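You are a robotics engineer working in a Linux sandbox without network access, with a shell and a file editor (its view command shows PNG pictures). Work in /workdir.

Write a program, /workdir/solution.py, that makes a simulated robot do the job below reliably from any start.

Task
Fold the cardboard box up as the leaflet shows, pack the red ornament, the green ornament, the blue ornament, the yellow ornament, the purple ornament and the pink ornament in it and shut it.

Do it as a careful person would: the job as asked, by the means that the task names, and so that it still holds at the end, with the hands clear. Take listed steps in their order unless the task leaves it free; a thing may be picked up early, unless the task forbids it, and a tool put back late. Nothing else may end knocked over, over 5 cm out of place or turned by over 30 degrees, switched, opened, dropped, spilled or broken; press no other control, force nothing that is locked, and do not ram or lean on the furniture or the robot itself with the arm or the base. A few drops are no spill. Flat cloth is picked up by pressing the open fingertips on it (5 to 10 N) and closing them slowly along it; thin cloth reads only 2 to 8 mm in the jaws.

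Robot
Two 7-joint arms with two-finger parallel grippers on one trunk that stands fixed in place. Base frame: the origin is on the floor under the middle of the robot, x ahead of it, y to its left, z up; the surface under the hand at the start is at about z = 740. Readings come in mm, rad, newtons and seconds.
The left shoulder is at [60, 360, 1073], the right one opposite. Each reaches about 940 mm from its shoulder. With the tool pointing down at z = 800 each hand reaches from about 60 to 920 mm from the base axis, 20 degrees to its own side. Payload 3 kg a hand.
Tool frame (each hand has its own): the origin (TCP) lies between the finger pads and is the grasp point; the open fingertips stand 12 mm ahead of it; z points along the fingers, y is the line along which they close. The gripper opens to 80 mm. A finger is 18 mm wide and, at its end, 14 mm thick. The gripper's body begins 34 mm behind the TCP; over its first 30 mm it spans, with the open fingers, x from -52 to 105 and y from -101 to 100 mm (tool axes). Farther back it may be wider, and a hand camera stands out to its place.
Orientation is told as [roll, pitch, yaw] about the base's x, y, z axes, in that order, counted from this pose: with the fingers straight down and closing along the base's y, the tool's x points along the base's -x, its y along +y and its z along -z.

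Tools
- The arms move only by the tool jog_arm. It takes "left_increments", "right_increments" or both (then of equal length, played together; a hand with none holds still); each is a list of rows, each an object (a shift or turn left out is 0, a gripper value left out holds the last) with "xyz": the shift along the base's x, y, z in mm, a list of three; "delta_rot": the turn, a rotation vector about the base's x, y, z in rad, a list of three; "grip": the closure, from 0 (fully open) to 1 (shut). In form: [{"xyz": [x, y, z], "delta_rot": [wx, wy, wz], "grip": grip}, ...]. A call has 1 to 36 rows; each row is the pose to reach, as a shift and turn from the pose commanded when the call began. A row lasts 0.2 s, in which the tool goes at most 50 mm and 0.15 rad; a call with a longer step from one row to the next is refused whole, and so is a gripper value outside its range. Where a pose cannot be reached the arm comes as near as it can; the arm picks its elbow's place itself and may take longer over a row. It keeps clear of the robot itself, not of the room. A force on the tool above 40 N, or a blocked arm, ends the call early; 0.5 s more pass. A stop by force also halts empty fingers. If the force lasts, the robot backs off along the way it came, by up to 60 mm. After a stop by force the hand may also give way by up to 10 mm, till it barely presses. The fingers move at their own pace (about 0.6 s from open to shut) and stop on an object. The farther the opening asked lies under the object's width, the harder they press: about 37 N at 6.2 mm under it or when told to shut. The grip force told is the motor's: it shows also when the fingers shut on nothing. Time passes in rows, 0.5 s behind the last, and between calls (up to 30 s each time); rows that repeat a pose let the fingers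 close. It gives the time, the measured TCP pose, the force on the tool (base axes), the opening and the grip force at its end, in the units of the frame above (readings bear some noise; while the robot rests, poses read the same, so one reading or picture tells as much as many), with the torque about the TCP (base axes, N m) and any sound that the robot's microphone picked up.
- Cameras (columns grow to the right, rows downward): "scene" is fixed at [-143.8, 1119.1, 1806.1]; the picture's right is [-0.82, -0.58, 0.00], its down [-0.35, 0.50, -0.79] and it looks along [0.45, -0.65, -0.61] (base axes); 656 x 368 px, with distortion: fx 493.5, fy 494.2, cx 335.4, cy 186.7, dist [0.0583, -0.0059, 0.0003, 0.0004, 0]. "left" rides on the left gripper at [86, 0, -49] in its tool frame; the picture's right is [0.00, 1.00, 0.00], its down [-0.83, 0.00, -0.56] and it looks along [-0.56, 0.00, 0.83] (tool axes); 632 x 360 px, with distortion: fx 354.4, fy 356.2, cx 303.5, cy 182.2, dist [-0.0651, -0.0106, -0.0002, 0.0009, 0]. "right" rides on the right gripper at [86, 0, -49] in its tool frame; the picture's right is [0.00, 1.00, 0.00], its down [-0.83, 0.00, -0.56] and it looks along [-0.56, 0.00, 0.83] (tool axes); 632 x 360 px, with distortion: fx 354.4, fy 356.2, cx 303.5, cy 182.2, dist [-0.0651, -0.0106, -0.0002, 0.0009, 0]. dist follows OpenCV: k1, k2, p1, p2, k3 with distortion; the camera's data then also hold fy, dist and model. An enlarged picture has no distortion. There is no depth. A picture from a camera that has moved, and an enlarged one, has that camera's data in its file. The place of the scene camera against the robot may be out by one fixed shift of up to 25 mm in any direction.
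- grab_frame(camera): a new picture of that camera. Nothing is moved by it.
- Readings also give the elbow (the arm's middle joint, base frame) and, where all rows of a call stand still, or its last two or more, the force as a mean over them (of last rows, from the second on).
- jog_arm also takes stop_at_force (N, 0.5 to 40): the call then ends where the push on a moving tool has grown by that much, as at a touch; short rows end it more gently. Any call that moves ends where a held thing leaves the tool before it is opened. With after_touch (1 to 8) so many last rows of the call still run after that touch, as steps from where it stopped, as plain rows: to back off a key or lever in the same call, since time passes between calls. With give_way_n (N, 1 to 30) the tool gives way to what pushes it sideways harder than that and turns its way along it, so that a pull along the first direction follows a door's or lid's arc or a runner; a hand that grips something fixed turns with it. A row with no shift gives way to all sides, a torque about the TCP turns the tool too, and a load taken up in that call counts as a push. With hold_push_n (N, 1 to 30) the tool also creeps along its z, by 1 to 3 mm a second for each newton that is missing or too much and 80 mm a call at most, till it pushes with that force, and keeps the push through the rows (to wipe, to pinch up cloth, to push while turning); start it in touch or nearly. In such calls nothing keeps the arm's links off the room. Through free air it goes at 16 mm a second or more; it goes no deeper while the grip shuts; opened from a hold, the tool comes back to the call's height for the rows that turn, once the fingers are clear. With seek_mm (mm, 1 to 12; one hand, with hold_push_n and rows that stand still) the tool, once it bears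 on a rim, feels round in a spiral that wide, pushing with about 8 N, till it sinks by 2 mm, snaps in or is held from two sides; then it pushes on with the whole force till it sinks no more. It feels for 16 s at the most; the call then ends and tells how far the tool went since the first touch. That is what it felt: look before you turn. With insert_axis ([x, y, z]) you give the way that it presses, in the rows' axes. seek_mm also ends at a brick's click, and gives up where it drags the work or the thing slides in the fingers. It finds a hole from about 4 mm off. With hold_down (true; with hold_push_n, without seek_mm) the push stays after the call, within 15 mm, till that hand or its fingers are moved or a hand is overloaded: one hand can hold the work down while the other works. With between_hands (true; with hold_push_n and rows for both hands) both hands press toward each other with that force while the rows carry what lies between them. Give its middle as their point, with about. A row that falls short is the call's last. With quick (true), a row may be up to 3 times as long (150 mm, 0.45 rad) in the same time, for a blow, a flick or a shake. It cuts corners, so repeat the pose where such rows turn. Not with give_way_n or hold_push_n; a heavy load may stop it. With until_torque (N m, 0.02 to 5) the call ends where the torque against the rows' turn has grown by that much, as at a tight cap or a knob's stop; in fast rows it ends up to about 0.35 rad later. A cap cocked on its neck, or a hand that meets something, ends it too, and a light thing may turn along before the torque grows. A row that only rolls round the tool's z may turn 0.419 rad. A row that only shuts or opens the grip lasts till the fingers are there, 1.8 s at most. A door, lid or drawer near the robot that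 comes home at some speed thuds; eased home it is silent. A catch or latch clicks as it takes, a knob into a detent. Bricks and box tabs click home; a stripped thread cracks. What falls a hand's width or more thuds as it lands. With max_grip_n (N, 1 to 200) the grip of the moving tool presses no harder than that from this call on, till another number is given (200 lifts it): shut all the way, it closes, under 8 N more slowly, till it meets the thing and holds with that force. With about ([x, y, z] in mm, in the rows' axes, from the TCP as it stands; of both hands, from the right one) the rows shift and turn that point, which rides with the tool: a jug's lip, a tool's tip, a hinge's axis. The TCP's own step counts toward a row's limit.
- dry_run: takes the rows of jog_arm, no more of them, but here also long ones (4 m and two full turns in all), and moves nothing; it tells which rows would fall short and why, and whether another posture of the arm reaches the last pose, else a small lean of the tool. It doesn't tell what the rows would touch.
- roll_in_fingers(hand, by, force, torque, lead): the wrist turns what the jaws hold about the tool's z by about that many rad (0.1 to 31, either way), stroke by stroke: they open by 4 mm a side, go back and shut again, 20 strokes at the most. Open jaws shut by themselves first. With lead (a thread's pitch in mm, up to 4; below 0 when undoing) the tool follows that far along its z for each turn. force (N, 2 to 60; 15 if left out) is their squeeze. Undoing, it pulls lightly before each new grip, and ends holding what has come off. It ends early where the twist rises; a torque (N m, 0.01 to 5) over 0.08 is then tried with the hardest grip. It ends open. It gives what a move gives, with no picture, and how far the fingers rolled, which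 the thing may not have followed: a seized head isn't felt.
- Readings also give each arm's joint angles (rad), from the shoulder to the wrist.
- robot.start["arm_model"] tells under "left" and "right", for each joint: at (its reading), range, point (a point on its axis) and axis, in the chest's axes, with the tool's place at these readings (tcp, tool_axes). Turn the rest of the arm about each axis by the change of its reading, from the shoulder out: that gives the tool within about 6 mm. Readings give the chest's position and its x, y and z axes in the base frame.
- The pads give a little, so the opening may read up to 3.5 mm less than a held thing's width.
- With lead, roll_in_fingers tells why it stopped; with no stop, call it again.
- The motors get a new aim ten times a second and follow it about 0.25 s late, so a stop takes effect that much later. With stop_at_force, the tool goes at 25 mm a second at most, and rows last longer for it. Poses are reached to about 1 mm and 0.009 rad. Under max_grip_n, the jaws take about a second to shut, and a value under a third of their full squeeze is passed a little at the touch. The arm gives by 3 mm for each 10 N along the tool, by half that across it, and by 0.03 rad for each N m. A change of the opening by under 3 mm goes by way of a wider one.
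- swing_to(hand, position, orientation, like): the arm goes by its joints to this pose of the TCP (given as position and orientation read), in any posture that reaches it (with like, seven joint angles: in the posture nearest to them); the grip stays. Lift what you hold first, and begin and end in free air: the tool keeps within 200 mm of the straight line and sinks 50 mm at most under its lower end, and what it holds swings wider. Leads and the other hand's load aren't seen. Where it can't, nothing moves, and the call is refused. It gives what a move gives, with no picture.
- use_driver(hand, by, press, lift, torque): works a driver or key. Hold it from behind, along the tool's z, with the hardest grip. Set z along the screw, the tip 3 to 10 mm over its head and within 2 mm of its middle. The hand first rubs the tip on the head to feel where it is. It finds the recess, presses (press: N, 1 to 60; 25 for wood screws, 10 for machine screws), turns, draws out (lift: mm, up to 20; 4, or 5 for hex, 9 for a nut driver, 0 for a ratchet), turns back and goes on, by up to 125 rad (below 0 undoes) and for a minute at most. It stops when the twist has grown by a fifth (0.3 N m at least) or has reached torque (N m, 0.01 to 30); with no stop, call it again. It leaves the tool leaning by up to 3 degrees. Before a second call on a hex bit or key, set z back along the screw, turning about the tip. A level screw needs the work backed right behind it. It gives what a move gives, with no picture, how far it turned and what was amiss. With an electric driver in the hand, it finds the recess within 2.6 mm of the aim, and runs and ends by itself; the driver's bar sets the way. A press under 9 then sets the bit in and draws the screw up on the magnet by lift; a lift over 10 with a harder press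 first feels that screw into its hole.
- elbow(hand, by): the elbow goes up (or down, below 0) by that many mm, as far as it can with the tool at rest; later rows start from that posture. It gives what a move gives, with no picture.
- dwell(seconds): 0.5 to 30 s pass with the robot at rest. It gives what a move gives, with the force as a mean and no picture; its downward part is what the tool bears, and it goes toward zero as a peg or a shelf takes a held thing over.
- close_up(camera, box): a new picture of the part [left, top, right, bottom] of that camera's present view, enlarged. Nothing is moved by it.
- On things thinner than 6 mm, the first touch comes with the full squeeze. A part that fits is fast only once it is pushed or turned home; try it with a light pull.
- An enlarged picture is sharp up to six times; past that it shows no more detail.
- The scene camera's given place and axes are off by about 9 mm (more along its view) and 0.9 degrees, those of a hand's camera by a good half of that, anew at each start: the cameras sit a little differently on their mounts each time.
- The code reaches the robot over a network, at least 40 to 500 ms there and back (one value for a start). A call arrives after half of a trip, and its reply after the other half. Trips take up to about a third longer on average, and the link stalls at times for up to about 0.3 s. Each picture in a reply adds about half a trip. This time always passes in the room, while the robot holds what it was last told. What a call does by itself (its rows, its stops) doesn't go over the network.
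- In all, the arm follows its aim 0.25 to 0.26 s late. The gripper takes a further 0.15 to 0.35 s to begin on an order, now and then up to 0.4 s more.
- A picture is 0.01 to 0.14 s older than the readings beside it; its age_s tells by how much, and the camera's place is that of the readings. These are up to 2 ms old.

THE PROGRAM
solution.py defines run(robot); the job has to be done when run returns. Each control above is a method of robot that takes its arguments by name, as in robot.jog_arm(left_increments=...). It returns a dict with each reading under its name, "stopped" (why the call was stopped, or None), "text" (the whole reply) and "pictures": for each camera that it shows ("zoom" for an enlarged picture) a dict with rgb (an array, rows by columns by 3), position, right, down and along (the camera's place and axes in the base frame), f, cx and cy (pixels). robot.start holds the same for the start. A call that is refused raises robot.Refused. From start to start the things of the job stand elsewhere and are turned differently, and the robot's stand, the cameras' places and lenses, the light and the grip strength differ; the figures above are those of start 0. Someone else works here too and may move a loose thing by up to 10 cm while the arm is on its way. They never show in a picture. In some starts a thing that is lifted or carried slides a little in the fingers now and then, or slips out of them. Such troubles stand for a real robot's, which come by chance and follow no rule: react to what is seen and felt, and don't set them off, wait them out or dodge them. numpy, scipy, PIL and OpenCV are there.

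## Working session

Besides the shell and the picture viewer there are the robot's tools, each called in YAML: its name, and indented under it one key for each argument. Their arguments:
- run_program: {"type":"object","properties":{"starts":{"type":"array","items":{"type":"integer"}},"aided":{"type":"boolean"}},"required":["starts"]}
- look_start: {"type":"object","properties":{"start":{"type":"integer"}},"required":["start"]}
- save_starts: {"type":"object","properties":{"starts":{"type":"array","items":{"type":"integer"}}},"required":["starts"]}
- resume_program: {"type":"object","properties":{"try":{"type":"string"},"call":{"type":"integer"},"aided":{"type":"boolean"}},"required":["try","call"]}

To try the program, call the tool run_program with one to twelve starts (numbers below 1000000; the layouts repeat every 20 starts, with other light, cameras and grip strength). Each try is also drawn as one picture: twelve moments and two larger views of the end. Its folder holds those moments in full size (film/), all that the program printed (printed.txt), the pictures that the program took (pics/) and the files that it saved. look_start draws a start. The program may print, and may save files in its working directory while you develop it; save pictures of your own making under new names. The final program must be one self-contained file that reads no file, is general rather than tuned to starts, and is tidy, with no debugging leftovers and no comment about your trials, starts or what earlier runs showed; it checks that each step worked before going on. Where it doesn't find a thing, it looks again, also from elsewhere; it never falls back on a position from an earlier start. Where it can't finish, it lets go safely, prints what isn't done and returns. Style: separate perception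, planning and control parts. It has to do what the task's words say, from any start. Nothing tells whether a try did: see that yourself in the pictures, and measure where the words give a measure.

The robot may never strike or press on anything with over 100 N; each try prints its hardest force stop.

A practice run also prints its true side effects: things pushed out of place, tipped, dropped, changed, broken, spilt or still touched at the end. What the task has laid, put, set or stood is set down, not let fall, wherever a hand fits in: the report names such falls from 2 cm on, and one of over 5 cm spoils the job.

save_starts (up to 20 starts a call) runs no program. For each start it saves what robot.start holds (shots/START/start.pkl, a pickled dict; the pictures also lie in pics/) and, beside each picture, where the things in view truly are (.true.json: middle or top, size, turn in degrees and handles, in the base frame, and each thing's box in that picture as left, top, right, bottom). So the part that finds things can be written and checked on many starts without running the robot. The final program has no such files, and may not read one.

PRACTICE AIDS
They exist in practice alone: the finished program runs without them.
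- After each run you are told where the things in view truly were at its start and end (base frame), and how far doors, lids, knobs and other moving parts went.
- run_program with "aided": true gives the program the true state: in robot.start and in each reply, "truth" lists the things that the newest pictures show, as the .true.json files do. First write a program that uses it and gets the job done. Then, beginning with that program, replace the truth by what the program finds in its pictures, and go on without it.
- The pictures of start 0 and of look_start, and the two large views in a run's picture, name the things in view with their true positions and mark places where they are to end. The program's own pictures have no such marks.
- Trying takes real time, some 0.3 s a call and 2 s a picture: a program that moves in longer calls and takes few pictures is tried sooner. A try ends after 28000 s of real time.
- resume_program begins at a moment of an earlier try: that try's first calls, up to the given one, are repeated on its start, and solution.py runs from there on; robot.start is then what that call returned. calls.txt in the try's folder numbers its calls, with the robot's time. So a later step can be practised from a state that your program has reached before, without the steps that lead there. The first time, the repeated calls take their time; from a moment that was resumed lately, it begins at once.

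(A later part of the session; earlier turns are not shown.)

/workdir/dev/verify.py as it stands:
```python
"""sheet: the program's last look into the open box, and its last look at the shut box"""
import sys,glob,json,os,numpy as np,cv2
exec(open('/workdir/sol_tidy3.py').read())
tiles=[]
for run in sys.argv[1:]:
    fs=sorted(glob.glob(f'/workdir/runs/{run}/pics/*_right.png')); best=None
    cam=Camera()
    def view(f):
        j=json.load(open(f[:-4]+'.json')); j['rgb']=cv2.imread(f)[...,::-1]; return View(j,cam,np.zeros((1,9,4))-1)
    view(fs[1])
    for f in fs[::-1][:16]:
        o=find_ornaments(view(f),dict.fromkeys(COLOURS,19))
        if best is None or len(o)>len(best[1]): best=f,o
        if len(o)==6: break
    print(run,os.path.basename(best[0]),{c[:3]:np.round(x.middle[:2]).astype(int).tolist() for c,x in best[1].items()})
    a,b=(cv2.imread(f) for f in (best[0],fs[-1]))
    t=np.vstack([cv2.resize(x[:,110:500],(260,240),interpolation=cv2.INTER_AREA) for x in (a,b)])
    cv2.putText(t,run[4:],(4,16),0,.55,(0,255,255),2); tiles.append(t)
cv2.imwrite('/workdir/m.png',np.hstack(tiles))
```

run_program:
  starts: [122,124,125,127,129]

```text
start 122: the program ran to its end; ended at 645 s after 382 calls; force stops 0; side effects: none; picture: runs/111_start122/film.png
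truly, at the start (base frame, mm): cardboard box middle [386.0, 135.0, 741.0], turned -72.0 degrees; red ornament middle [334.0, -52.0, 754.0], turned -90.0 degrees; cardboard box inside top [388.0, 135.0, 743.0], turned -72.0 degrees; green ornament middle [334.0, -128.0, 754.0], turned -73.0 degrees; blue ornament middle [410.0, -52.0, 754.0], turned -56.0 degrees; yellow ornament middle [410.0, -128.0, 754.0], turned -39.0 degrees; purple ornament middle [486.0, -52.0, 754.0], turned -22.0 degrees; pink ornament middle [486.0, -128.0, 754.0], turned -5.0 degrees; blue t-shirt middle [377.0, -310.0, 766.0]; box leaflet middle [776.0, 76.0, 873.0], turned -94.0 degrees; folded red t-shirt middle [613.0, -272.0, 770.0], turned -89.0 degrees; grey tray middle [368.0, -310.0, 760.0], turned 90.0 degrees; cardboard box lid flap middle [625.0, 211.0, 741.0], turned to 0.0 degrees (shut 90.0, open 0.0); folded red t-shirt middle [608.0, -268.0, 750.0], turned -91.0 degrees; cardboard box lid middle [550.0, 187.0, 741.0], turned to 0.0 degrees (shut 90.0, open 0.0); cardboard box right lid wing middle [582.0, 96.0, 741.0], turned to 0.0 degrees (shut 90.0, open 0.0)
truly, at the end (base frame, mm): cardboard box inside top [454.0, 146.0, 743.0], turned -89.0 degrees; cardboard box left lid wing middle [454.0, 229.0, 765.0], turned to 87.3 degrees (shut 90.0, open 0.0); cardboard box right lid wing middle [458.0, 64.0, 765.0], turned to 87.3 degrees (shut 90.0, open 0.0); cardboard box left side middle [451.0, 233.0, 761.0], turned to 90.6 degrees (shut 90.0, open 0.0); cardboard box right side middle [454.0, 60.0, 761.0], turned to 90.5 degrees (shut 90.0, open 0.0); cardboard box lid middle [458.0, 147.0, 779.0], turned to 92.5 degrees (shut 90.0, open 0.0); cardboard box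 wall top middle [386.0, 145.0, 781.0], turned to 82.3 degrees (shut 90.0, open 0.0); cardboard box back wall middle [522.0, 148.0, 761.0], turned to 88.4 degrees (shut 90.0, open 0.0); cardboard box lid flap middle [394.0, 145.0, 763.0], turned to 87.2 degrees (shut 90.0, open 0.0); cardboard box inner wall middle [390.0, 145.0, 762.0], turned to 96.5 degrees (shut 90.0, open 0.0); cardboard box front wall middle [383.0, 145.0, 761.0], turned to 89.3 degrees (shut 90.0, open 0.0); drying board middle [410.0, -90.0, 743.0], turned -90.0 degrees; green t-shirt middle [401.0, 435.0, 766.0]; cream tray middle [410.0, 435.0, 760.0], turned -90.0 degrees; box leaflet middle [776.0, 76.0, 873.0], turned -94.0 degrees; folded red t-shirt middle [613.0, -272.0, 770.0], turned -89.0 degrees
truly, parts that move: cardboard box lid flap turns from 90 (shut) to 0 (open) degrees: 0 at the start, 0 to 105.3 on the way, 87.2 at the end; cardboard box lid turns from 90 (shut) to 0 (open) degrees: 0 at the start, 0 to 92.5 on the way, 92.5 at the end; cardboard box right lid wing turns from 90 (shut) to 0 (open) degrees: 0 at the start, -0.7 to 102.2 on the way, 87.3 at the end; cardboard box right side turns from 90 (shut) to 0 (open) degrees: 0 at the start, 0 to 158.4 on the way, 90.5 at the end; cardboard box right front ear turns from 90 (shut) to 0 (open) degrees: 0 at the start, -62.9 to 156.9 on the way, 89.5 at the end; cardboard box right back ear turns from 90 (shut) to 0 (open) degrees: 0 at the start, -63.3 to 161.8 on the way, 94.2 at the end; cardboard box left side turns from 90 (shut) to 0 (open) degrees: 0 at the start, 0 to 160.4 on the way, 90.6 at the end; cardboard box left back ear turns from 90 (shut) to 0 (open) degrees: 0 at the start, -70.6 to 163.5 on the way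, 94.8 at the end
The box is folded, packed and shut.

start 124: the program ran to its end; ended at 696 s after 384 calls; force stops 0; side effects: none; picture: runs/111_start124/film.png
truly, at the start (base frame, mm): cardboard box middle [391.0, 155.0, 741.0], turned -82.0 degrees; red ornament middle [364.0, -40.0, 754.0], turned -84.0 degrees; cardboard box inside top [392.0, 155.0, 743.0], turned -82.0 degrees; green ornament middle [372.0, -116.0, 754.0], turned -67.0 degrees; blue ornament middle [439.0, -32.0, 754.0], turned -50.0 degrees; yellow ornament middle [448.0, -107.0, 754.0], turned -33.0 degrees; purple ornament middle [515.0, -23.0, 754.0], turned -16.0 degrees; pink ornament middle [523.0, -99.0, 754.0], turned 1.0 degrees; cardboard box lid flap middle [639.0, 190.0, 741.0], turned to 0.0 degrees (shut 90.0, open 0.0); box leaflet middle [789.0, 79.0, 873.0], turned -89.0 degrees; cardboard box lid middle [561.0, 179.0, 741.0], turned to 0.0 degrees (shut 90.0, open 0.0); cardboard box left lid wing middle [550.0, 275.0, 741.0], turned to 0.0 degrees (shut 90.0, open 0.0); cardboard box right lid wing middle [577.0, 84.0, 741.0], turned to 0.0 degrees (shut 90.0, open 0.0); cardboard box back wall middle [478.0, 167.0, 741.0], turned to -0.0 degrees (shut 90.0, open 0.0); cardboard box left back ear middle [463.0, 272.0, 741.0], turned to 0.0 degrees (shut 90.0, open 0.0); blue t-shirt middle [377.0, -310.0, 766.0]
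truly, at the end (base frame, mm): cardboard box middle [461.0, 167.0, 741.0], turned -88.0 degrees; cardboard box inside top [463.0, 167.0, 743.0], turned -88.0 degrees; cardboard box right lid wing middle [467.0, 84.0, 765.0], turned to 87.4 degrees (shut 90.0, open 0.0); cardboard box left lid wing middle [461.0, 250.0, 765.0], turned to 87.3 degrees (shut 90.0, open 0.0); cardboard box right side middle [464.0, 81.0, 761.0], turned to 91.0 degrees (shut 90.0, open 0.0); cardboard box left side middle [458.0, 253.0, 761.0], turned to 90.5 degrees (shut 90.0, open 0.0); cardboard box lid middle [466.0, 167.0, 779.0], turned to 91.3 degrees (shut 90.0, open 0.0); cardboard box wall top middle [395.0, 164.0, 781.0], turned to 80.5 degrees (shut 90.0, open 0.0); cardboard box back wall middle [530.0, 170.0, 761.0], turned to 90.0 degrees (shut 90.0, open 0.0); cardboard box lid flap middle [402.0, 165.0, 762.0], turned to 88.9 degrees (shut 90.0, open 0.0); cardboard box inner wall middle [399.0, 164.0, 762.0], turned to 98.4 degrees (shut 90.0, open 0.0); drying board middle [444.0, -69.0, 743.0], turned -84.0 degrees; cardboard box front wall middle [392.0, 164.0, 761.0], turned to 89.3 degrees (shut 90.0, open 0.0); green t-shirt middle [401.0, 440.0, 766.0]; cream tray middle [410.0, 440.0, 760.0], turned -90.0 degrees; box leaflet middle [789.0, 79.0, 873.0], turned -89.0 degrees
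truly, parts that move: cardboard box lid flap turns from 90 (shut) to 0 (open) degrees: 0 at the start, 0 to 105.4 on the way, 88.9 at the end; cardboard box lid turns from 90 (shut) to 0 (open) degrees: 0 at the start, 0 to 91.3 on the way, 91.3 at the end; cardboard box left lid wing turns from 90 (shut) to 0 (open) degrees: 0 at the start, -0.2 to 106.4 on the way, 87.3 at the end; cardboard box right lid wing turns from 90 (shut) to 0 (open) degrees: 0 at the start, -0.2 to 105 on the way, 87.4 at the end; cardboard box back wall turns from 90 (shut) to 0 (open) degrees: -0 at the start, -0 to 90.9 on the way, 90 at the end; cardboard box left back ear turns from 90 (shut) to 0 (open) degrees: 0 at the start, -70.6 to 166.1 on the way, 96.6 at the end; cardboard box front wall turns from 90 (shut) to 0 (open) degrees: -0 at the start, -0 to 91 on the way, 89.3 at the end; cardboard box wall top turns from 90 (shut) to 0 (open) degrees: -0 at the start, -0.9 to 98.7 on the way, 80.5 at the end
The box is folded, packed and shut.

start 125: the program ran to its end; ended at 681 s after 418 calls; force stops 1, the hardest at 40 N; side effects: none; picture: runs/111_start125/film.png
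truly, at the start (base frame, mm): cardboard box middle [609.0, 150.0, 741.0], turned -77.0 degrees; red ornament middle [462.0, -33.0, 754.0], turned -96.0 degrees; cardboard box inside top [611.0, 150.0, 743.0], turned -77.0 degrees; green ornament middle [454.0, -109.0, 754.0], turned -79.0 degrees; blue ornament middle [538.0, -41.0, 754.0], turned -62.0 degrees; yellow ornament middle [530.0, -117.0, 754.0], turned -45.0 degrees; purple ornament middle [614.0, -49.0, 754.0], turned -28.0 degrees; pink ornament middle [606.0, -125.0, 754.0], turned -11.0 degrees; blue t-shirt middle [577.0, -310.0, 766.0]; cardboard box left side middle [585.0, 253.0, 741.0], turned to 0.0 degrees (shut 90.0, open 0.0); grey tray middle [568.0, -310.0, 760.0], turned 90.0 degrees; cardboard box front wall middle [523.0, 130.0, 741.0], turned to -0.0 degrees (shut 90.0, open 0.0); cardboard box left front ear middle [497.0, 233.0, 741.0], turned to 0.0 degrees (shut 90.0, open 0.0); cardboard box back wall middle [696.0, 170.0, 741.0], turned to -0.0 degrees (shut 90.0, open 0.0); cardboard box wall top middle [500.0, 124.0, 741.0], turned to -0.0 degrees (shut 90.0, open 0.0); cardboard box left back ear middle [670.0, 273.0, 741.0], turned to 0.0 degrees (shut 90.0, open 0.0)
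truly, at the end (base frame, mm): cardboard box inside top [506.0, 161.0, 743.0], turned -89.0 degrees; cardboard box left lid wing middle [506.0, 244.0, 765.0], turned to 87.2 degrees (shut 90.0, open 0.0); cardboard box right lid wing middle [508.0, 79.0, 765.0], turned to 87.0 degrees (shut 90.0, open 0.0); cardboard box right side middle [506.0, 75.0, 761.0], turned to 89.3 degrees (shut 90.0, open 0.0); cardboard box left side middle [503.0, 248.0, 761.0], turned to 90.0 degrees (shut 90.0, open 0.0); cardboard box lid middle [509.0, 161.0, 780.0], turned to 90.1 degrees (shut 90.0, open 0.0); cardboard box wall top middle [438.0, 161.0, 781.0], turned to 81.8 degrees (shut 90.0, open 0.0); cardboard box back wall middle [573.0, 162.0, 761.0], turned to 90.5 degrees (shut 90.0, open 0.0); cardboard box lid flap middle [445.0, 161.0, 764.0], turned to 90.2 degrees (shut 90.0, open 0.0); drying board middle [534.0, -79.0, 743.0], turned -96.0 degrees; cardboard box inner wall middle [442.0, 161.0, 762.0], turned to 97.0 degrees (shut 90.0, open 0.0); cardboard box front wall middle [435.0, 160.0, 761.0], turned to 89.3 degrees (shut 90.0, open 0.0); green t-shirt middle [601.0, 435.0, 766.0]; cream tray middle [610.0, 435.0, 760.0], turned -90.0 degrees; grey tray middle [568.0, -310.0, 760.0], turned 90.0 degrees
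truly, parts that move: cardboard box left side turns from 90 (shut) to 0 (open) degrees: 0 at the start, 0 to 155.6 on the way, 90 at the end; cardboard box front wall turns from 90 (shut) to 0 (open) degrees: -0 at the start, -0 to 90.8 on the way, 89.3 at the end; cardboard box left front ear turns from 90 (shut) to 0 (open) degrees: 0 at the start, -53.6 to 158.4 on the way, 89.5 at the end; cardboard box back wall turns from 90 (shut) to 0 (open) degrees: -0 at the start, -0 to 90.6 on the way, 90.5 at the end; cardboard box wall top turns from 90 (shut) to 0 (open) degrees: -0 at the start, -1 to 98.5 on the way, 81.8 at the end; cardboard box left back ear turns from 90 (shut) to 0 (open) degrees: 0 at the start, -54 to 159.4 on the way, 92.7 at the end; cardboard box right front ear turns from 90 (shut) to 0 (open) degrees: 0 at the start, -44.4 to 157.3 on the way, 89.5 at the end; cardboard box right side turns from 90 (shut) to 0 (open) degrees: 0 at the start, 0 to 152.9 on the way, 89.3 at the end
Try 1: the arm was stopped: stopped in row 3 (right hand): the force on the tool passed its limit at 40 N (the readings are from after the stop); the commanded pose is now the measured one.
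Try 1: the fingers missed the yellow ornament.
The box is folded, packed and shut.

start 127: the program ran to its end; ended at 642 s after 382 calls; force stops 0; side effects: none; picture: runs/111_start127/film.png
truly, at the start (base frame, mm): cardboard box middle [459.0, 135.0, 741.0], turned -80.0 degrees; red ornament middle [410.0, -44.0, 754.0], turned -83.0 degrees; cardboard box inside top [461.0, 136.0, 743.0], turned -80.0 degrees; green ornament middle [419.0, -119.0, 754.0], turned -66.0 degrees; blue ornament middle [485.0, -35.0, 754.0], turned -49.0 degrees; yellow ornament middle [494.0, -110.0, 754.0], turned -32.0 degrees; purple ornament middle [561.0, -26.0, 754.0], turned -15.0 degrees; pink ornament middle [570.0, -101.0, 754.0], turned 2.0 degrees; blue t-shirt middle [427.0, -310.0, 766.0]; cardboard box back wall middle [546.0, 151.0, 741.0], turned to -0.0 degrees (shut 90.0, open 0.0); cardboard box left back ear middle [527.0, 255.0, 741.0], turned to 0.0 degrees (shut 90.0, open 0.0); cardboard box lid middle [628.0, 166.0, 741.0], turned to 0.0 degrees (shut 90.0, open 0.0); cardboard box left lid wing middle [614.0, 261.0, 741.0], turned to 0.0 degrees (shut 90.0, open 0.0); grey tray middle [418.0, -310.0, 760.0], turned 90.0 degrees; cardboard box left side middle [440.0, 240.0, 741.0], turned to 0.0 degrees (shut 90.0, open 0.0); folded red t-shirt middle [663.0, -272.0, 770.0], turned -89.0 degrees
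truly, at the end (base frame, mm): cardboard box inside top [493.0, 157.0, 743.0], turned -89.0 degrees; cardboard box right lid wing middle [496.0, 74.0, 764.0], turned to 87.2 degrees (shut 90.0, open 0.0); cardboard box left lid wing middle [493.0, 239.0, 764.0], turned to 87.4 degrees (shut 90.0, open 0.0); cardboard box right side middle [493.0, 70.0, 761.0], turned to 90.1 degrees (shut 90.0, open 0.0); cardboard box left side middle [490.0, 243.0, 761.0], turned to 91.2 degrees (shut 90.0, open 0.0); cardboard box lid middle [497.0, 157.0, 779.0], turned to 91.6 degrees (shut 90.0, open 0.0); cardboard box wall top middle [426.0, 155.0, 781.0], turned to 81.8 degrees (shut 90.0, open 0.0); cardboard box back wall middle [561.0, 158.0, 761.0], turned to 89.9 degrees (shut 90.0, open 0.0); drying board middle [490.0, -72.0, 743.0], turned -83.0 degrees; cardboard box lid flap middle [433.0, 155.0, 762.0], turned to 88.6 degrees (shut 90.0, open 0.0); cardboard box inner wall middle [429.0, 155.0, 762.0], turned to 97.1 degrees (shut 90.0, open 0.0); cardboard box front wall middle [422.0, 155.0, 761.0], turned to 89.3 degrees (shut 90.0, open 0.0); green t-shirt middle [451.0, 435.0, 766.0]; cream tray middle [460.0, 435.0, 760.0], turned -90.0 degrees; box leaflet middle [834.0, 65.0, 873.0], turned -90.0 degrees; folded red t-shirt middle [663.0, -272.0, 770.0], turned -89.0 degrees
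truly, parts that move: cardboard box back wall turns from 90 (shut) to 0 (open) degrees: -0 at the start, -0 to 90.8 on the way, 89.9 at the end; cardboard box left back ear turns from 90 (shut) to 0 (open) degrees: 0 at the start, -70.1 to 164.5 on the way, 95.5 at the end; cardboard box lid turns from 90 (shut) to 0 (open) degrees: 0 at the start, 0 to 91.6 on the way, 91.6 at the end; cardboard box left lid wing turns from 90 (shut) to 0 (open) degrees: 0 at the start, -0.1 to 109.5 on the way, 87.4 at the end; cardboard box left side turns from 90 (shut) to 0 (open) degrees: 0 at the start, 0 to 160.2 on the way, 91.2 at the end; cardboard box right side turns from 90 (shut) to 0 (open) degrees: 0 at the start, 0 to 156.6 on the way, 90.1 at the end; cardboard box right front ear turns from 90 (shut) to 0 (open) degrees: 0 at the start, -57.3 to 158.4 on the way, 89.5 at the end; cardboard box right back ear turns from 90 (shut) to 0 (open) degrees: 0 at the start, -57.7 to 160.3 on the way, 93.3 at the end
The box is folded, packed and shut.

start 129: the program ran to its end; ended at 753 s after 380 calls; force stops 0; side effects: none; picture: runs/111_start129/film.png
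truly, at the start (base frame, mm): cardboard box middle [432.0, 150.0, 741.0], turned -78.0 degrees; red ornament middle [419.0, -43.0, 754.0], turned -91.0 degrees; cardboard box inside top [433.0, 150.0, 743.0], turned -78.0 degrees; green ornament middle [418.0, -119.0, 754.0], turned -74.0 degrees; blue ornament middle [495.0, -44.0, 754.0], turned -57.0 degrees; yellow ornament middle [494.0, -120.0, 754.0], turned -40.0 degrees; purple ornament middle [571.0, -45.0, 754.0], turned -23.0 degrees; pink ornament middle [570.0, -121.0, 754.0], turned -6.0 degrees; folded red t-shirt middle [663.0, -272.0, 770.0], turned -89.0 degrees; folded red t-shirt middle [657.0, -268.0, 750.0], turned -91.0 degrees; blue t-shirt middle [427.0, -310.0, 766.0]; cardboard box lid middle [600.0, 185.0, 741.0], turned to 0.0 degrees (shut 90.0, open 0.0); cardboard box back wall middle [519.0, 168.0, 741.0], turned to -0.0 degrees (shut 90.0, open 0.0); cardboard box lid flap middle [678.0, 201.0, 741.0], turned to 0.0 degrees (shut 90.0, open 0.0); cardboard box right lid wing middle [622.0, 91.0, 741.0], turned to 0.0 degrees (shut 90.0, open 0.0); drying board middle [495.0, -82.0, 743.0], turned -91.0 degrees
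truly, at the end (base frame, mm): cardboard box inside top [499.0, 152.0, 743.0], turned -86.0 degrees; cardboard box right lid wing middle [505.0, 70.0, 765.0], turned to 87.5 degrees (shut 90.0, open 0.0); cardboard box left lid wing middle [494.0, 235.0, 765.0], turned to 87.5 degrees (shut 90.0, open 0.0); cardboard box right side middle [503.0, 66.0, 761.0], turned to 91.4 degrees (shut 90.0, open 0.0); cardboard box left side middle [492.0, 238.0, 761.0], turned to 91.3 degrees (shut 90.0, open 0.0); cardboard box lid middle [502.0, 152.0, 779.0], turned to 90.9 degrees (shut 90.0, open 0.0); cardboard box wall top middle [431.0, 148.0, 781.0], turned to 82.2 degrees (shut 90.0, open 0.0); cardboard box back wall middle [566.0, 156.0, 761.0], turned to 90.1 degrees (shut 90.0, open 0.0); cardboard box lid flap middle [438.0, 148.0, 763.0], turned to 89.3 degrees (shut 90.0, open 0.0); drying board middle [495.0, -82.0, 743.0], turned -91.0 degrees; cardboard box inner wall middle [435.0, 148.0, 762.0], turned to 96.7 degrees (shut 90.0, open 0.0); cardboard box front wall middle [428.0, 148.0, 761.0], turned to 89.3 degrees (shut 90.0, open 0.0); green t-shirt middle [451.0, 434.0, 766.0]; cream tray middle [460.0, 435.0, 760.0], turned -90.0 degrees; box leaflet middle [834.0, 65.0, 873.0], turned -90.0 degrees; folded red t-shirt middle [657.0, -268.0, 750.0], turned -91.0 degrees
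truly, parts that move: cardboard box lid turns from 90 (shut) to 0 (open) degrees: 0 at the start, 0 to 90.9 on the way, 90.9 at the end; cardboard box back wall turns from 90 (shut) to 0 (open) degrees: -0 at the start, -0 to 90.9 on the way, 90.1 at the end; cardboard box lid flap turns from 90 (shut) to 0 (open) degrees: 0 at the start, -0.1 to 104.6 on the way, 89.3 at the end; cardboard box right lid wing turns from 90 (shut) to 0 (open) degrees: 0 at the start, -0.2 to 106.3 on the way, 87.5 at the end; cardboard box right back ear turns from 90 (shut) to 0 (open) degrees: 0 at the start, -70.2 to 164.7 on the way, 96.5 at the end; cardboard box right side turns from 90 (shut) to 0 (open) degrees: 0 at the start, 0 to 160 on the way, 91.4 at the end; cardboard box right front ear turns from 90 (shut) to 0 (open) degrees: 0 at the start, -69.7 to 157.2 on the way, 89.5 at the end; cardboard box left side turns from 90 (shut) to 0 (open) degrees: 0 at the start, 0 to 160.9 on the way, 91.3 at the end
The box is folded, packed and shut.
```

```bash
cd /workdir && timeout 500 python3 dev/verify.py 111_start122 111_start124 111_start125 111_start127 111_start129
```

```text
111_start122 387_right.png {'red': [448, 137], 'gre': [481, 164], 'blu': [483, 109], 'yel': [455, 197], 'pur': [418, 172], 'pin': [437, 90]}
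111_start124 395_right.png {'red': [460, 160], 'gre': [497, 189], 'blu': [498, 130], 'yel': [463, 226], 'pur': [428, 196], 'pin': [448, 115]}
111_start125 429_right.png {'red': [502, 145], 'gre': [537, 173], 'blu': [538, 113], 'yel': [507, 210], 'pur': [471, 179], 'pin': [489, 101]}
111_start127 391_right.png {'red': [492, 152], 'gre': [529, 182], 'blu': [529, 122], 'yel': [496, 219], 'pur': [460, 190], 'pin': [479, 105]}
111_start129 392_right.png {'red': [503, 146], 'gre': [540, 173], 'blu': [539, 118], 'yel': [510, 207], 'pur': [474, 183], 'pin': [490, 101]}
```

View /workdir/m.png

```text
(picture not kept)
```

```bash
cd /workdir && cmp solution.py sol_final2.py && echo same
```

```text
same
```

run_program:
  starts: [120,121,123,126,128]

```text
start 120: the program ran to its end; ended at 660 s after 378 calls; force stops 0; side effects: none; picture: runs/112_start120/film.png
truly, at the start (base frame, mm): cardboard box middle [513.0, 139.0, 741.0], turned -89.0 degrees; red ornament middle [434.0, -52.0, 754.0], turned -90.0 degrees; cardboard box inside top [515.0, 139.0, 743.0], turned -89.0 degrees; green ornament middle [434.0, -128.0, 754.0], turned -73.0 degrees; blue ornament middle [510.0, -52.0, 754.0], turned -56.0 degrees; yellow ornament middle [510.0, -128.0, 754.0], turned -39.0 degrees; purple ornament middle [586.0, -52.0, 754.0], turned -22.0 degrees; pink ornament middle [586.0, -128.0, 754.0], turned -5.0 degrees; cardboard box left side middle [512.0, 245.0, 741.0], turned to 0.0 degrees (shut 90.0, open 0.0); cardboard box left front ear middle [422.0, 244.0, 741.0], turned to 0.0 degrees (shut 90.0, open 0.0); blue t-shirt middle [477.0, -310.0, 766.0]; cardboard box front wall middle [424.0, 138.0, 741.0], turned to -0.0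 degrees (shut 90.0, open 0.0); cardboard box left back ear middle [600.0, 246.0, 741.0], turned to 0.0 degrees (shut 90.0, open 0.0); cardboard box wall top middle [402.0, 138.0, 741.0], turned to -0.0 degrees (shut 90.0, open 0.0); cardboard box back wall middle [602.0, 140.0, 741.0], turned to -0.0 degrees (shut 90.0, open 0.0); cardboard box inner wall middle [379.0, 138.0, 741.0], turned to 0.0 degrees (shut 90.0, open 0.0)
truly, at the end (base frame, mm): cardboard box inside top [512.0, 149.0, 743.0], turned -86.0 degrees; cardboard box left lid wing middle [508.0, 231.0, 765.0], turned to 87.4 degrees (shut 90.0, open 0.0); cardboard box right lid wing middle [520.0, 66.0, 765.0], turned to 87.2 degrees (shut 90.0, open 0.0); cardboard box left side middle [504.0, 234.0, 761.0], turned to 91.1 degrees (shut 90.0, open 0.0); cardboard box right side middle [517.0, 62.0, 761.0], turned to 90.1 degrees (shut 90.0, open 0.0); cardboard box lid middle [516.0, 149.0, 779.0], turned to 91.6 degrees (shut 90.0, open 0.0); cardboard box wall top middle [445.0, 144.0, 781.0], turned to 82.3 degrees (shut 90.0, open 0.0); cardboard box back wall middle [580.0, 153.0, 761.0], turned to 89.7 degrees (shut 90.0, open 0.0); cardboard box lid flap middle [452.0, 144.0, 763.0], turned to 88.5 degrees (shut 90.0, open 0.0); cardboard box inner wall middle [449.0, 144.0, 762.0], turned to 96.5 degrees (shut 90.0, open 0.0); drying board middle [510.0, -90.0, 743.0], turned -90.0 degrees; cardboard box front wall middle [442.0, 143.0, 761.0], turned to 89.3 degrees (shut 90.0, open 0.0); green t-shirt middle [501.0, 434.0, 766.0]; cream tray middle [510.0, 435.0, 760.0], turned -90.0 degrees; box leaflet middle [886.0, 114.0, 873.0], turned -89.0 degrees; folded red t-shirt middle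 [707.0, -268.0, 750.0], turned -91.0 degrees
truly, parts that move: cardboard box left side turns from 90 (shut) to 0 (open) degrees: 0 at the start, 0 to 159.4 on the way, 91.1 at the end; cardboard box left front ear turns from 90 (shut) to 0 (open) degrees: 0 at the start, -66.4 to 154.9 on the way, 89.5 at the end; cardboard box front wall turns from 90 (shut) to 0 (open) degrees: -0 at the start, -0 to 91.1 on the way, 89.3 at the end; cardboard box left back ear turns from 90 (shut) to 0 (open) degrees: 0 at the start, -66.9 to 167.4 on the way, 97.3 at the end; cardboard box wall top turns from 90 (shut) to 0 (open) degrees: -0 at the start, -1 to 98.6 on the way, 82.3 at the end; cardboard box back wall turns from 90 (shut) to 0 (open) degrees: -0 at the start, -0 to 90.9 on the way, 89.7 at the end; cardboard box inner wall turns from 90 (shut) to 0 (open) degrees: 0 at the start, -0.6 to 100 on the way, 96.5 at the end; cardboard box right side turns from 90 (shut) to 0 (open) degrees: 0 at the start, 0 to 155.5 on the way, 90.1 at the end
The box is folded, packed and shut.

start 121: the program ran to its end; ended at 654 s after 381 calls; force stops 0; side effects: none; picture: runs/112_start121/film.png
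truly, at the start (base frame, mm): cardboard box middle [458.0, 119.0, 741.0], turned -102.0 degrees; red ornament middle [376.0, -87.0, 754.0], turned -87.0 degrees; cardboard box inside top [460.0, 119.0, 743.0], turned -102.0 degrees; green ornament middle [380.0, -162.0, 754.0], turned -70.0 degrees; blue ornament middle [452.0, -83.0, 754.0], turned -53.0 degrees; yellow ornament middle [456.0, -159.0, 754.0], turned -36.0 degrees; purple ornament middle [528.0, -79.0, 754.0], turned -19.0 degrees; pink ornament middle [532.0, -155.0, 754.0], turned -2.0 degrees; blue t-shirt middle [427.0, -360.0, 766.0]; grey tray middle [418.0, -360.0, 760.0], turned 90.0 degrees; folded red t-shirt middle [663.0, -322.0, 770.0], turned -89.0 degrees; folded red t-shirt middle [658.0, -318.0, 750.0], turned -91.0 degrees; cardboard box left back ear middle [566.0, 205.0, 741.0], turned to 0.0 degrees (shut 90.0, open 0.0); drying board middle [454.0, -121.0, 743.0], turned -87.0 degrees; cardboard box left side middle [480.0, 223.0, 741.0], turned to 0.0 degrees (shut 90.0, open 0.0); cardboard box back wall middle [545.0, 101.0, 741.0], turned to -0.0 degrees (shut 90.0, open 0.0)
truly, at the end (base frame, mm): cardboard box inside top [494.0, 113.0, 743.0], turned -90.0 degrees; cardboard box right lid wing middle [496.0, 31.0, 765.0], turned to 87.3 degrees (shut 90.0, open 0.0); cardboard box left lid wing middle [496.0, 196.0, 765.0], turned to 87.5 degrees (shut 90.0, open 0.0); cardboard box right side middle [493.0, 27.0, 761.0], turned to 90.8 degrees (shut 90.0, open 0.0); cardboard box left side middle [492.0, 199.0, 761.0], turned to 91.2 degrees (shut 90.0, open 0.0); cardboard box lid middle [498.0, 113.0, 779.0], turned to 92.1 degrees (shut 90.0, open 0.0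); cardboard box wall top middle [426.0, 113.0, 781.0], turned to 82.4 degrees (shut 90.0, open 0.0); cardboard box back wall middle [562.0, 114.0, 761.0], turned to 88.9 degrees (shut 90.0, open 0.0); cardboard box lid flap middle [434.0, 113.0, 763.0], turned to 87.8 degrees (shut 90.0, open 0.0); cardboard box inner wall middle [430.0, 113.0, 762.0], turned to 96.5 degrees (shut 90.0, open 0.0); cardboard box front wall middle [423.0, 113.0, 761.0], turned to 89.3 degrees (shut 90.0, open 0.0); drying board middle [454.0, -121.0, 743.0], turned -87.0 degrees; green t-shirt middle [451.0, 387.0, 766.0]; cream tray middle [460.0, 387.0, 760.0], turned -90.0 degrees; box leaflet middle [834.0, 15.0, 873.0], turned -90.0 degrees; folded red t-shirt middle [663.0, -322.0, 770.0], turned -89.0 degrees
truly, parts that move: cardboard box left back ear turns from 90 (shut) to 0 (open) degrees: 0 at the start, -70 to 167.3 on the way, 97.6 at the end; cardboard box left side turns from 90 (shut) to 0 (open) degrees: 0 at the start, 0 to 160.2 on the way, 91.2 at the end; cardboard box back wall turns from 90 (shut) to 0 (open) degrees: -0 at the start, -0 to 90.9 on the way, 88.9 at the end; cardboard box right back ear turns from 90 (shut) to 0 (open) degrees: 0 at the start, -66.4 to 162.1 on the way, 94.2 at the end; cardboard box right lid wing turns from 90 (shut) to 0 (open) degrees: 0 at the start, 0 to 100.5 on the way, 87.3 at the end; cardboard box right side turns from 90 (shut) to 0 (open) degrees: 0 at the start, 0 to 159.3 on the way, 90.8 at the end; cardboard box left front ear turns from 90 (shut) to 0 (open) degrees: 0 at the start, -69.6 to 156.8 on the way, 89.5 at the end; cardboard box right front ear turns from 90 (shut) to 0 (open) degrees: 0 at the start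, -66 to 155.8 on the way, 89.5 at the end
The box is folded, packed and shut.

start 123: the program ran to its end; ended at 615 s after 377 calls; force stops 0; side effects: none; picture: runs/112_start123/film.png
truly, at the start (base frame, mm): cardboard box middle [524.0, 150.0, 741.0], turned -96.0 degrees; red ornament middle [423.0, -48.0, 754.0], turned -90.0 degrees; cardboard box inside top [525.0, 150.0, 743.0], turned -96.0 degrees; green ornament middle [423.0, -124.0, 754.0], turned -73.0 degrees; blue ornament middle [499.0, -48.0, 754.0], turned -56.0 degrees; yellow ornament middle [499.0, -124.0, 754.0], turned -39.0 degrees; purple ornament middle [575.0, -48.0, 754.0], turned -22.0 degrees; pink ornament middle [575.0, -124.0, 754.0], turned -5.0 degrees; blue t-shirt middle [477.0, -310.0, 766.0]; grey tray middle [468.0, -310.0, 760.0], turned 90.0 degrees; cardboard box left back ear middle [623.0, 245.0, 741.0], turned to 0.0 degrees (shut 90.0, open 0.0); cardboard box back wall middle [612.0, 140.0, 741.0], turned to 0.0 degrees (shut 90.0, open 0.0); cardboard box left side middle [536.0, 256.0, 741.0], turned to 0.0 degrees (shut 90.0, open 0.0); cardboard box left lid wing middle [708.0, 226.0, 742.0], turned to 0.0 degrees (shut 90.0, open 0.0); cardboard box lid middle [695.0, 131.0, 742.0], turned to 0.0 degrees (shut 90.0, open 0.0); folded red t-shirt middle [713.0, -272.0, 770.0], turned -89.0 degrees
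truly, at the end (base frame, mm): cardboard box inside top [505.0, 155.0, 743.0], turned -87.0 degrees; cardboard box right lid wing middle [510.0, 72.0, 765.0], turned to 87.2 degrees (shut 90.0, open 0.0); cardboard box left lid wing middle [501.0, 237.0, 765.0], turned to 87.4 degrees (shut 90.0, open 0.0); cardboard box right side middle [508.0, 68.0, 761.0], turned to 90.0 degrees (shut 90.0, open 0.0); cardboard box left side middle [498.0, 241.0, 761.0], turned to 91.0 degrees (shut 90.0, open 0.0); cardboard box lid middle [508.0, 155.0, 779.0], turned to 90.6 degrees (shut 90.0, open 0.0); cardboard box wall top middle [437.0, 151.0, 781.0], turned to 81.7 degrees (shut 90.0, open 0.0); cardboard box back wall middle [572.0, 158.0, 761.0], turned to 90.7 degrees (shut 90.0, open 0.0); cardboard box lid flap middle [444.0, 152.0, 762.0], turned to 89.7 degrees (shut 90.0, open 0.0); cardboard box inner wall middle [441.0, 151.0, 762.0], turned to 97.1 degrees (shut 90.0, open 0.0); green t-shirt middle [501.0, 434.0, 766.0]; drying board middle [499.0, -86.0, 743.0], turned -90.0 degrees; cardboard box front wall middle [434.0, 151.0, 761.0], turned to 89.3 degrees (shut 90.0, open 0.0); cream tray middle [510.0, 435.0, 760.0], turned -90.0 degrees; box leaflet middle [889.0, 76.0, 873.0], turned -90.0 degrees; blue t-shirt middle [477.0, -310.0, 766.0]
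truly, parts that move: cardboard box left back ear turns from 90 (shut) to 0 (open) degrees: 0 at the start, -69.3 to 162.9 on the way, 94.5 at the end; cardboard box back wall turns from 90 (shut) to 0 (open) degrees: 0 at the start, 0 to 90.8 on the way, 90.7 at the end; cardboard box left side turns from 90 (shut) to 0 (open) degrees: 0 at the start, 0 to 160 on the way, 91 at the end; cardboard box left lid wing turns from 90 (shut) to 0 (open) degrees: 0 at the start, 0 to 101 on the way, 87.4 at the end; cardboard box lid turns from 90 (shut) to 0 (open) degrees: 0 at the start, -0.1 to 90.6 on the way, 90.6 at the end; cardboard box right side turns from 90 (shut) to 0 (open) degrees: 0 at the start, 0 to 156.2 on the way, 90 at the end; cardboard box right back ear turns from 90 (shut) to 0 (open) degrees: 0 at the start, -56 to 162.8 on the way, 94.5 at the end; cardboard box inner wall turns from 90 (shut) to 0 (open) degrees: -0 at the start, -0.7 to 109.9 on the way, 97.1 at the end
The box is folded, packed and shut.

start 126: the program ran to its end; ended at 728 s after 388 calls; force stops 0; side effects: none; picture: runs/112_start126/film.png
truly, at the start (base frame, mm): cardboard box middle [387.0, 148.0, 741.0], turned -103.0 degrees; red ornament middle [403.0, -45.0, 754.0], turned -91.0 degrees; cardboard box inside top [389.0, 147.0, 743.0], turned -103.0 degrees; green ornament middle [403.0, -121.0, 754.0], turned -74.0 degrees; blue ornament middle [479.0, -46.0, 754.0], turned -57.0 degrees; yellow ornament middle [479.0, -122.0, 754.0], turned -40.0 degrees; purple ornament middle [555.0, -46.0, 754.0], turned -23.0 degrees; pink ornament middle [555.0, -122.0, 754.0], turned -6.0 degrees; folded red t-shirt middle [663.0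, -272.0, 770.0], turned -89.0 degrees; folded red t-shirt middle [658.0, -268.0, 750.0], turned -91.0 degrees; cardboard box back wall middle [474.0, 129.0, 741.0], turned to -0.0 degrees (shut 90.0, open 0.0); cardboard box lid middle [556.0, 110.0, 741.0], turned to -0.0 degrees (shut 90.0, open 0.0); cardboard box left back ear middle [496.0, 232.0, 741.0], turned to 0.0 degrees (shut 90.0, open 0.0); cardboard box left lid wing middle [579.0, 204.0, 741.0], turned to 0.0 degrees (shut 90.0, open 0.0); cardboard box right back ear middle [450.0, 25.0, 741.0], turned to 0.0 degrees (shut 90.0, open 0.0); cardboard box right lid wing middle [537.0, 16.0, 741.0], turned to 0.0 degrees (shut 90.0, open 0.0)
truly, at the end (base frame, mm): cardboard box inside top [498.0, 160.0, 743.0], turned -87.0 degrees; cardboard box left lid wing middle [495.0, 243.0, 765.0], turned to 87.5 degrees (shut 90.0, open 0.0); cardboard box right lid wing middle [504.0, 78.0, 765.0], turned to 87.4 degrees (shut 90.0, open 0.0); cardboard box left side middle [492.0, 246.0, 761.0], turned to 91.3 degrees (shut 90.0, open 0.0); cardboard box right side middle [501.0, 74.0, 761.0], turned to 90.9 degrees (shut 90.0, open 0.0); cardboard box lid middle [502.0, 160.0, 779.0], turned to 91.1 degrees (shut 90.0, open 0.0); cardboard box wall top middle [431.0, 157.0, 781.0], turned to 84.1 degrees (shut 90.0, open 0.0); cardboard box back wall middle [566.0, 164.0, 761.0], turned to 89.9 degrees (shut 90.0, open 0.0); cardboard box lid flap middle [438.0, 157.0, 763.0], turned to 89.0 degrees (shut 90.0, open 0.0); cardboard box inner wall middle [434.0, 157.0, 762.0], turned to 94.8 degrees (shut 90.0, open 0.0); cardboard box front wall middle [427.0, 157.0, 761.0], turned to 89.2 degrees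 (shut 90.0, open 0.0); green t-shirt middle [451.0, 435.0, 766.0]; drying board middle [479.0, -84.0, 743.0], turned -91.0 degrees; cream tray middle [460.0, 435.0, 760.0], turned -90.0 degrees; box leaflet middle [838.0, 89.0, 873.0], turned -92.0 degrees; folded red t-shirt middle [658.0, -268.0, 750.0], turned -91.0 degrees
truly, parts that move: cardboard box back wall turns from 90 (shut) to 0 (open) degrees: -0 at the start, -0 to 90.8 on the way, 89.9 at the end; cardboard box lid turns from 90 (shut) to 0 (open) degrees: -0 at the start, -0 to 91.1 on the way, 91.1 at the end; cardboard box left back ear turns from 90 (shut) to 0 (open) degrees: 0 at the start, -70.6 to 162.6 on the way, 94.6 at the end; cardboard box left lid wing turns from 90 (shut) to 0 (open) degrees: 0 at the start, 0 to 100.3 on the way, 87.5 at the end; cardboard box right back ear turns from 90 (shut) to 0 (open) degrees: 0 at the start, -60.5 to 162.3 on the way, 94.5 at the end; cardboard box right lid wing turns from 90 (shut) to 0 (open) degrees: 0 at the start, -0.2 to 103.9 on the way, 87.4 at the end; cardboard box front wall turns from 90 (shut) to 0 (open) degrees: -0 at the start, -0 to 90.9 on the way, 89.2 at the end; cardboard box wall top turns from 90 (shut) to 0 (open) degrees: -0 at the start, -0 to 99 on the way, 84.1 at the end
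The box is folded, packed and shut.

start 128: the program ran to its end; ended at 624 s after 394 calls; force stops 0; side effects: none; picture: runs/112_start128/film.png
truly, at the start (base frame, mm): cardboard box middle [412.0, 119.0, 741.0], turned -95.0 degrees; red ornament middle [421.0, -87.0, 754.0], turned -92.0 degrees; cardboard box inside top [414.0, 119.0, 743.0], turned -95.0 degrees; green ornament middle [418.0, -163.0, 754.0], turned -75.0 degrees; blue ornament middle [497.0, -90.0, 754.0], turned -58.0 degrees; yellow ornament middle [494.0, -166.0, 754.0], turned -41.0 degrees; purple ornament middle [573.0, -93.0, 754.0], turned -24.0 degrees; pink ornament middle [570.0, -169.0, 754.0], turned -7.0 degrees; folded red t-shirt middle [663.0, -322.0, 770.0], turned -89.0 degrees; folded red t-shirt middle [657.0, -318.0, 750.0], turned -91.0 degrees; cardboard box left lid wing middle [595.0, 199.0, 741.0], turned to 0.0 degrees (shut 90.0, open 0.0); cardboard box lid middle [584.0, 103.0, 741.0], turned to -0.0 degrees (shut 90.0, open 0.0); cardboard box lid flap middle [663.0, 96.0, 741.0], turned to 0.0 degrees (shut 90.0, open 0.0); cardboard box left back ear middle [510.0, 216.0, 741.0], turned to 0.0 degrees (shut 90.0, open 0.0); cardboard box back wall middle [501.0, 111.0, 741.0], turned to -0.0 degrees (shut 90.0, open 0.0); box leaflet middle [832.0, 72.0, 873.0], turned -92.0 degrees
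truly, at the end (base frame, mm): cardboard box middle [496.0, 109.0, 741.0], turned -88.0 degrees; cardboard box inside top [498.0, 109.0, 743.0], turned -88.0 degrees; cardboard box left lid wing middle [496.0, 192.0, 764.0], turned to 87.3 degrees (shut 90.0, open 0.0); cardboard box right lid wing middle [502.0, 27.0, 764.0], turned to 87.3 degrees (shut 90.0, open 0.0); cardboard box left side middle [493.0, 195.0, 761.0], turned to 90.5 degrees (shut 90.0, open 0.0); cardboard box right side middle [499.0, 23.0, 761.0], turned to 90.4 degrees (shut 90.0, open 0.0); cardboard box lid middle [501.0, 109.0, 779.0], turned to 91.9 degrees (shut 90.0, open 0.0); cardboard box wall top middle [430.0, 107.0, 781.0], turned to 82.1 degrees (shut 90.0, open 0.0); cardboard box back wall middle [565.0, 112.0, 761.0], turned to 89.4 degrees (shut 90.0, open 0.0); cardboard box lid flap middle [437.0, 107.0, 762.0], turned to 88.1 degrees (shut 90.0, open 0.0); drying board middle [496.0, -128.0, 743.0], turned -92.0 degrees; cardboard box inner wall middle [434.0, 107.0, 762.0], turned to 96.8 degrees (shut 90.0, open 0.0); cardboard box front wall middle [427.0, 106.0, 761.0], turned to 89.3 degrees (shut 90.0, open 0.0); green t-shirt middle [451.0, 384.0, 766.0]; cream tray middle [460.0, 385.0, 760.0], turned -90.0 degrees; box leaflet middle [832.0, 72.0, 873.0], turned -92.0 degrees
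truly, parts that move: cardboard box left lid wing turns from 90 (shut) to 0 (open) degrees: 0 at the start, 0 to 105.9 on the way, 87.3 at the end; cardboard box lid turns from 90 (shut) to 0 (open) degrees: -0 at the start, -0.1 to 91.9 on the way, 91.9 at the end; cardboard box lid flap turns from 90 (shut) to 0 (open) degrees: 0 at the start, -0.1 to 104 on the way, 88.1 at the end; cardboard box left back ear turns from 90 (shut) to 0 (open) degrees: 0 at the start, -62.2 to 163.1 on the way, 94.7 at the end; cardboard box back wall turns from 90 (shut) to 0 (open) degrees: -0 at the start, -0 to 90.8 on the way, 89.4 at the end; cardboard box right lid wing turns from 90 (shut) to 0 (open) degrees: 0 at the start, 0 to 104.5 on the way, 87.3 at the end; cardboard box right back ear turns from 90 (shut) to 0 (open) degrees: 0 at the start, -59.2 to 163.7 on the way, 94.8 at the end; cardboard box right side turns from 90 (shut) to 0 (open) degrees: 0 at the start, 0 to 157.1 on the way, 90.4 at the end
Try 1: the yellow ornament is not where it was.
The box is folded, packed and shut.
```

```bash
cd /workdir && timeout 500 python3 dev/verify.py 112_start120 112_start121 112_start123 112_start126 112_start128
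```

```text
112_start120 388_right.png {'red': [515, 142], 'gre': [552, 172], 'blu': [552, 113], 'yel': [521, 207], 'pur': [483, 179], 'pin': [502, 93]}
112_start121 391_right.png {'red': [497, 101], 'gre': [533, 131], 'blu': [532, 70], 'yel': [502, 165], 'pur': [464, 137], 'pin': [483, 57]}
112_start123 385_right.png {'red': [511, 144], 'gre': [542, 170], 'blu': [544, 115], 'yel': [513, 207], 'pur': [479, 178], 'pin': [498, 98]}
112_start126 400_right.png {'red': [503, 146], 'gre': [535, 172], 'blu': [536, 114], 'yel': [508, 209], 'pur': [471, 178], 'pin': [489, 101]}
112_start128 403_right.png {'red': [497, 98], 'gre': [533, 128], 'blu': [533, 67], 'yel': [503, 164], 'pur': [466, 134], 'pin': [483, 50]}
```

View /workdir/m.png

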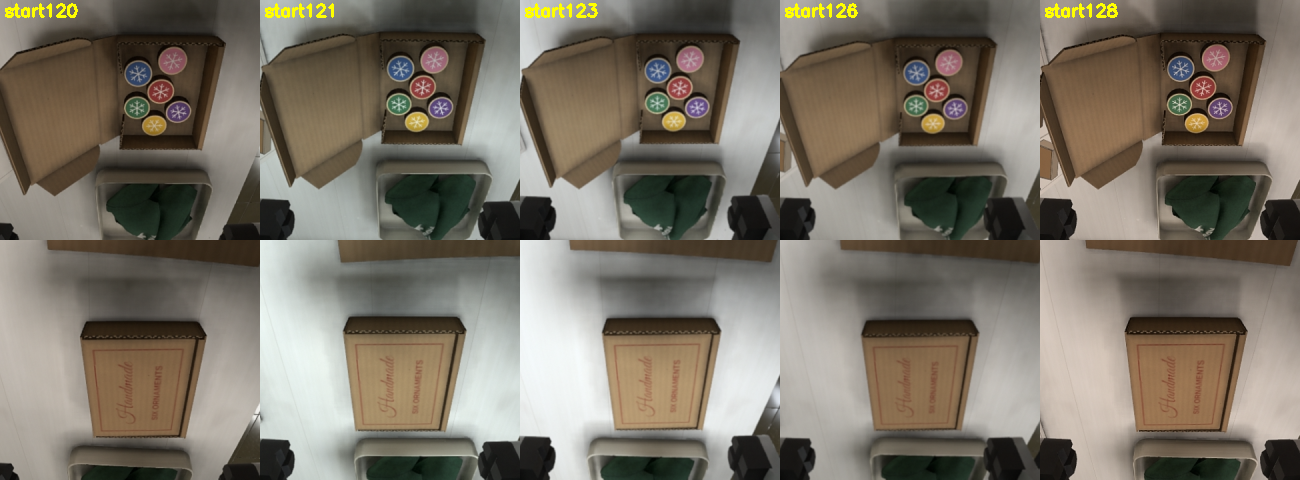

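```bash
cd /workdir; for r in runs/109_start35 runs/112_start128; do cmp solution.py $r/solution.py && echo "same as $r"; done; wc -l solution.py; grep -n -i "truth\|pickle\|open(\|imwrite\|imread\|/workdir\|debug\|todo\|trial" solution.py; grep -n "^import\|^from\|print(" solution.py; awk 'length>120' solution.py | wc -l; head -16 solution.py; grep -H Try runs/1{09,10,11,12}_*/printed.txt | cut -c1-150
```

```text
same as runs/109_start35
same as runs/112_start128
2121 solution.py
7:import math
8:from collections import namedtuple
9:from contextlib import suppress
10:from functools import partial
11:from itertools import product
13:import cv2
14:import numpy as np
15:from scipy import ndimage
16:from scipy.optimize import least_squares
17:from scipy.spatial.transform import Rotation
2105:                print('Try %d: %s.' % (tried, mishap))
2116:            print('Could not %s: %s.' % (task, trouble))
2117:            print('Not done: %s.' % ', '.join(task for task, *_ in steps[done:]))
2121:    print('The box is folded, packed and shut.')
0
"""Fold a cardboard mailer box from its flat blank, pack six ornaments in it and shut it.

The file has five parts: geometry, the model of the box, perception, planning and control.
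Lengths are in mm and angles in degrees.  The box frame has its origin on the table under the
middle of the box's base: u points to the lid, v to the left and w up.
"""
import math
from collections import namedtuple
from contextlib import suppress
from functools import partial
from itertools import product

import cv2
import numpy as np
from scipy import ndimage
from scipy.optimize import least_squares
runs/109_start33/printed.txt:Try 1: the ornament slipped out of the fingers.
runs/109_start33/printed.txt:Try 2: the fingers met something beside the green ornament.
runs/109_start33/printed.txt:Try 3: the ornament slipped out of the fingers.
runs/109_start38/printed.txt:Try 1: the yellow ornament is not where it was.
runs/110_start30/printed.txt:Try 1: the ornament slipped out of the fingers.
runs/111_start125/printed.txt:Try 1: the arm was stopped: stopped in row 3 (right hand): the force on the tool passed its limit at 40 N (the readings 
runs/111_start125/printed.txt:Try 1: the fingers missed the yellow ornament.
runs/112_start128/printed.txt:Try 1: the yellow ornament is not where it was.
```

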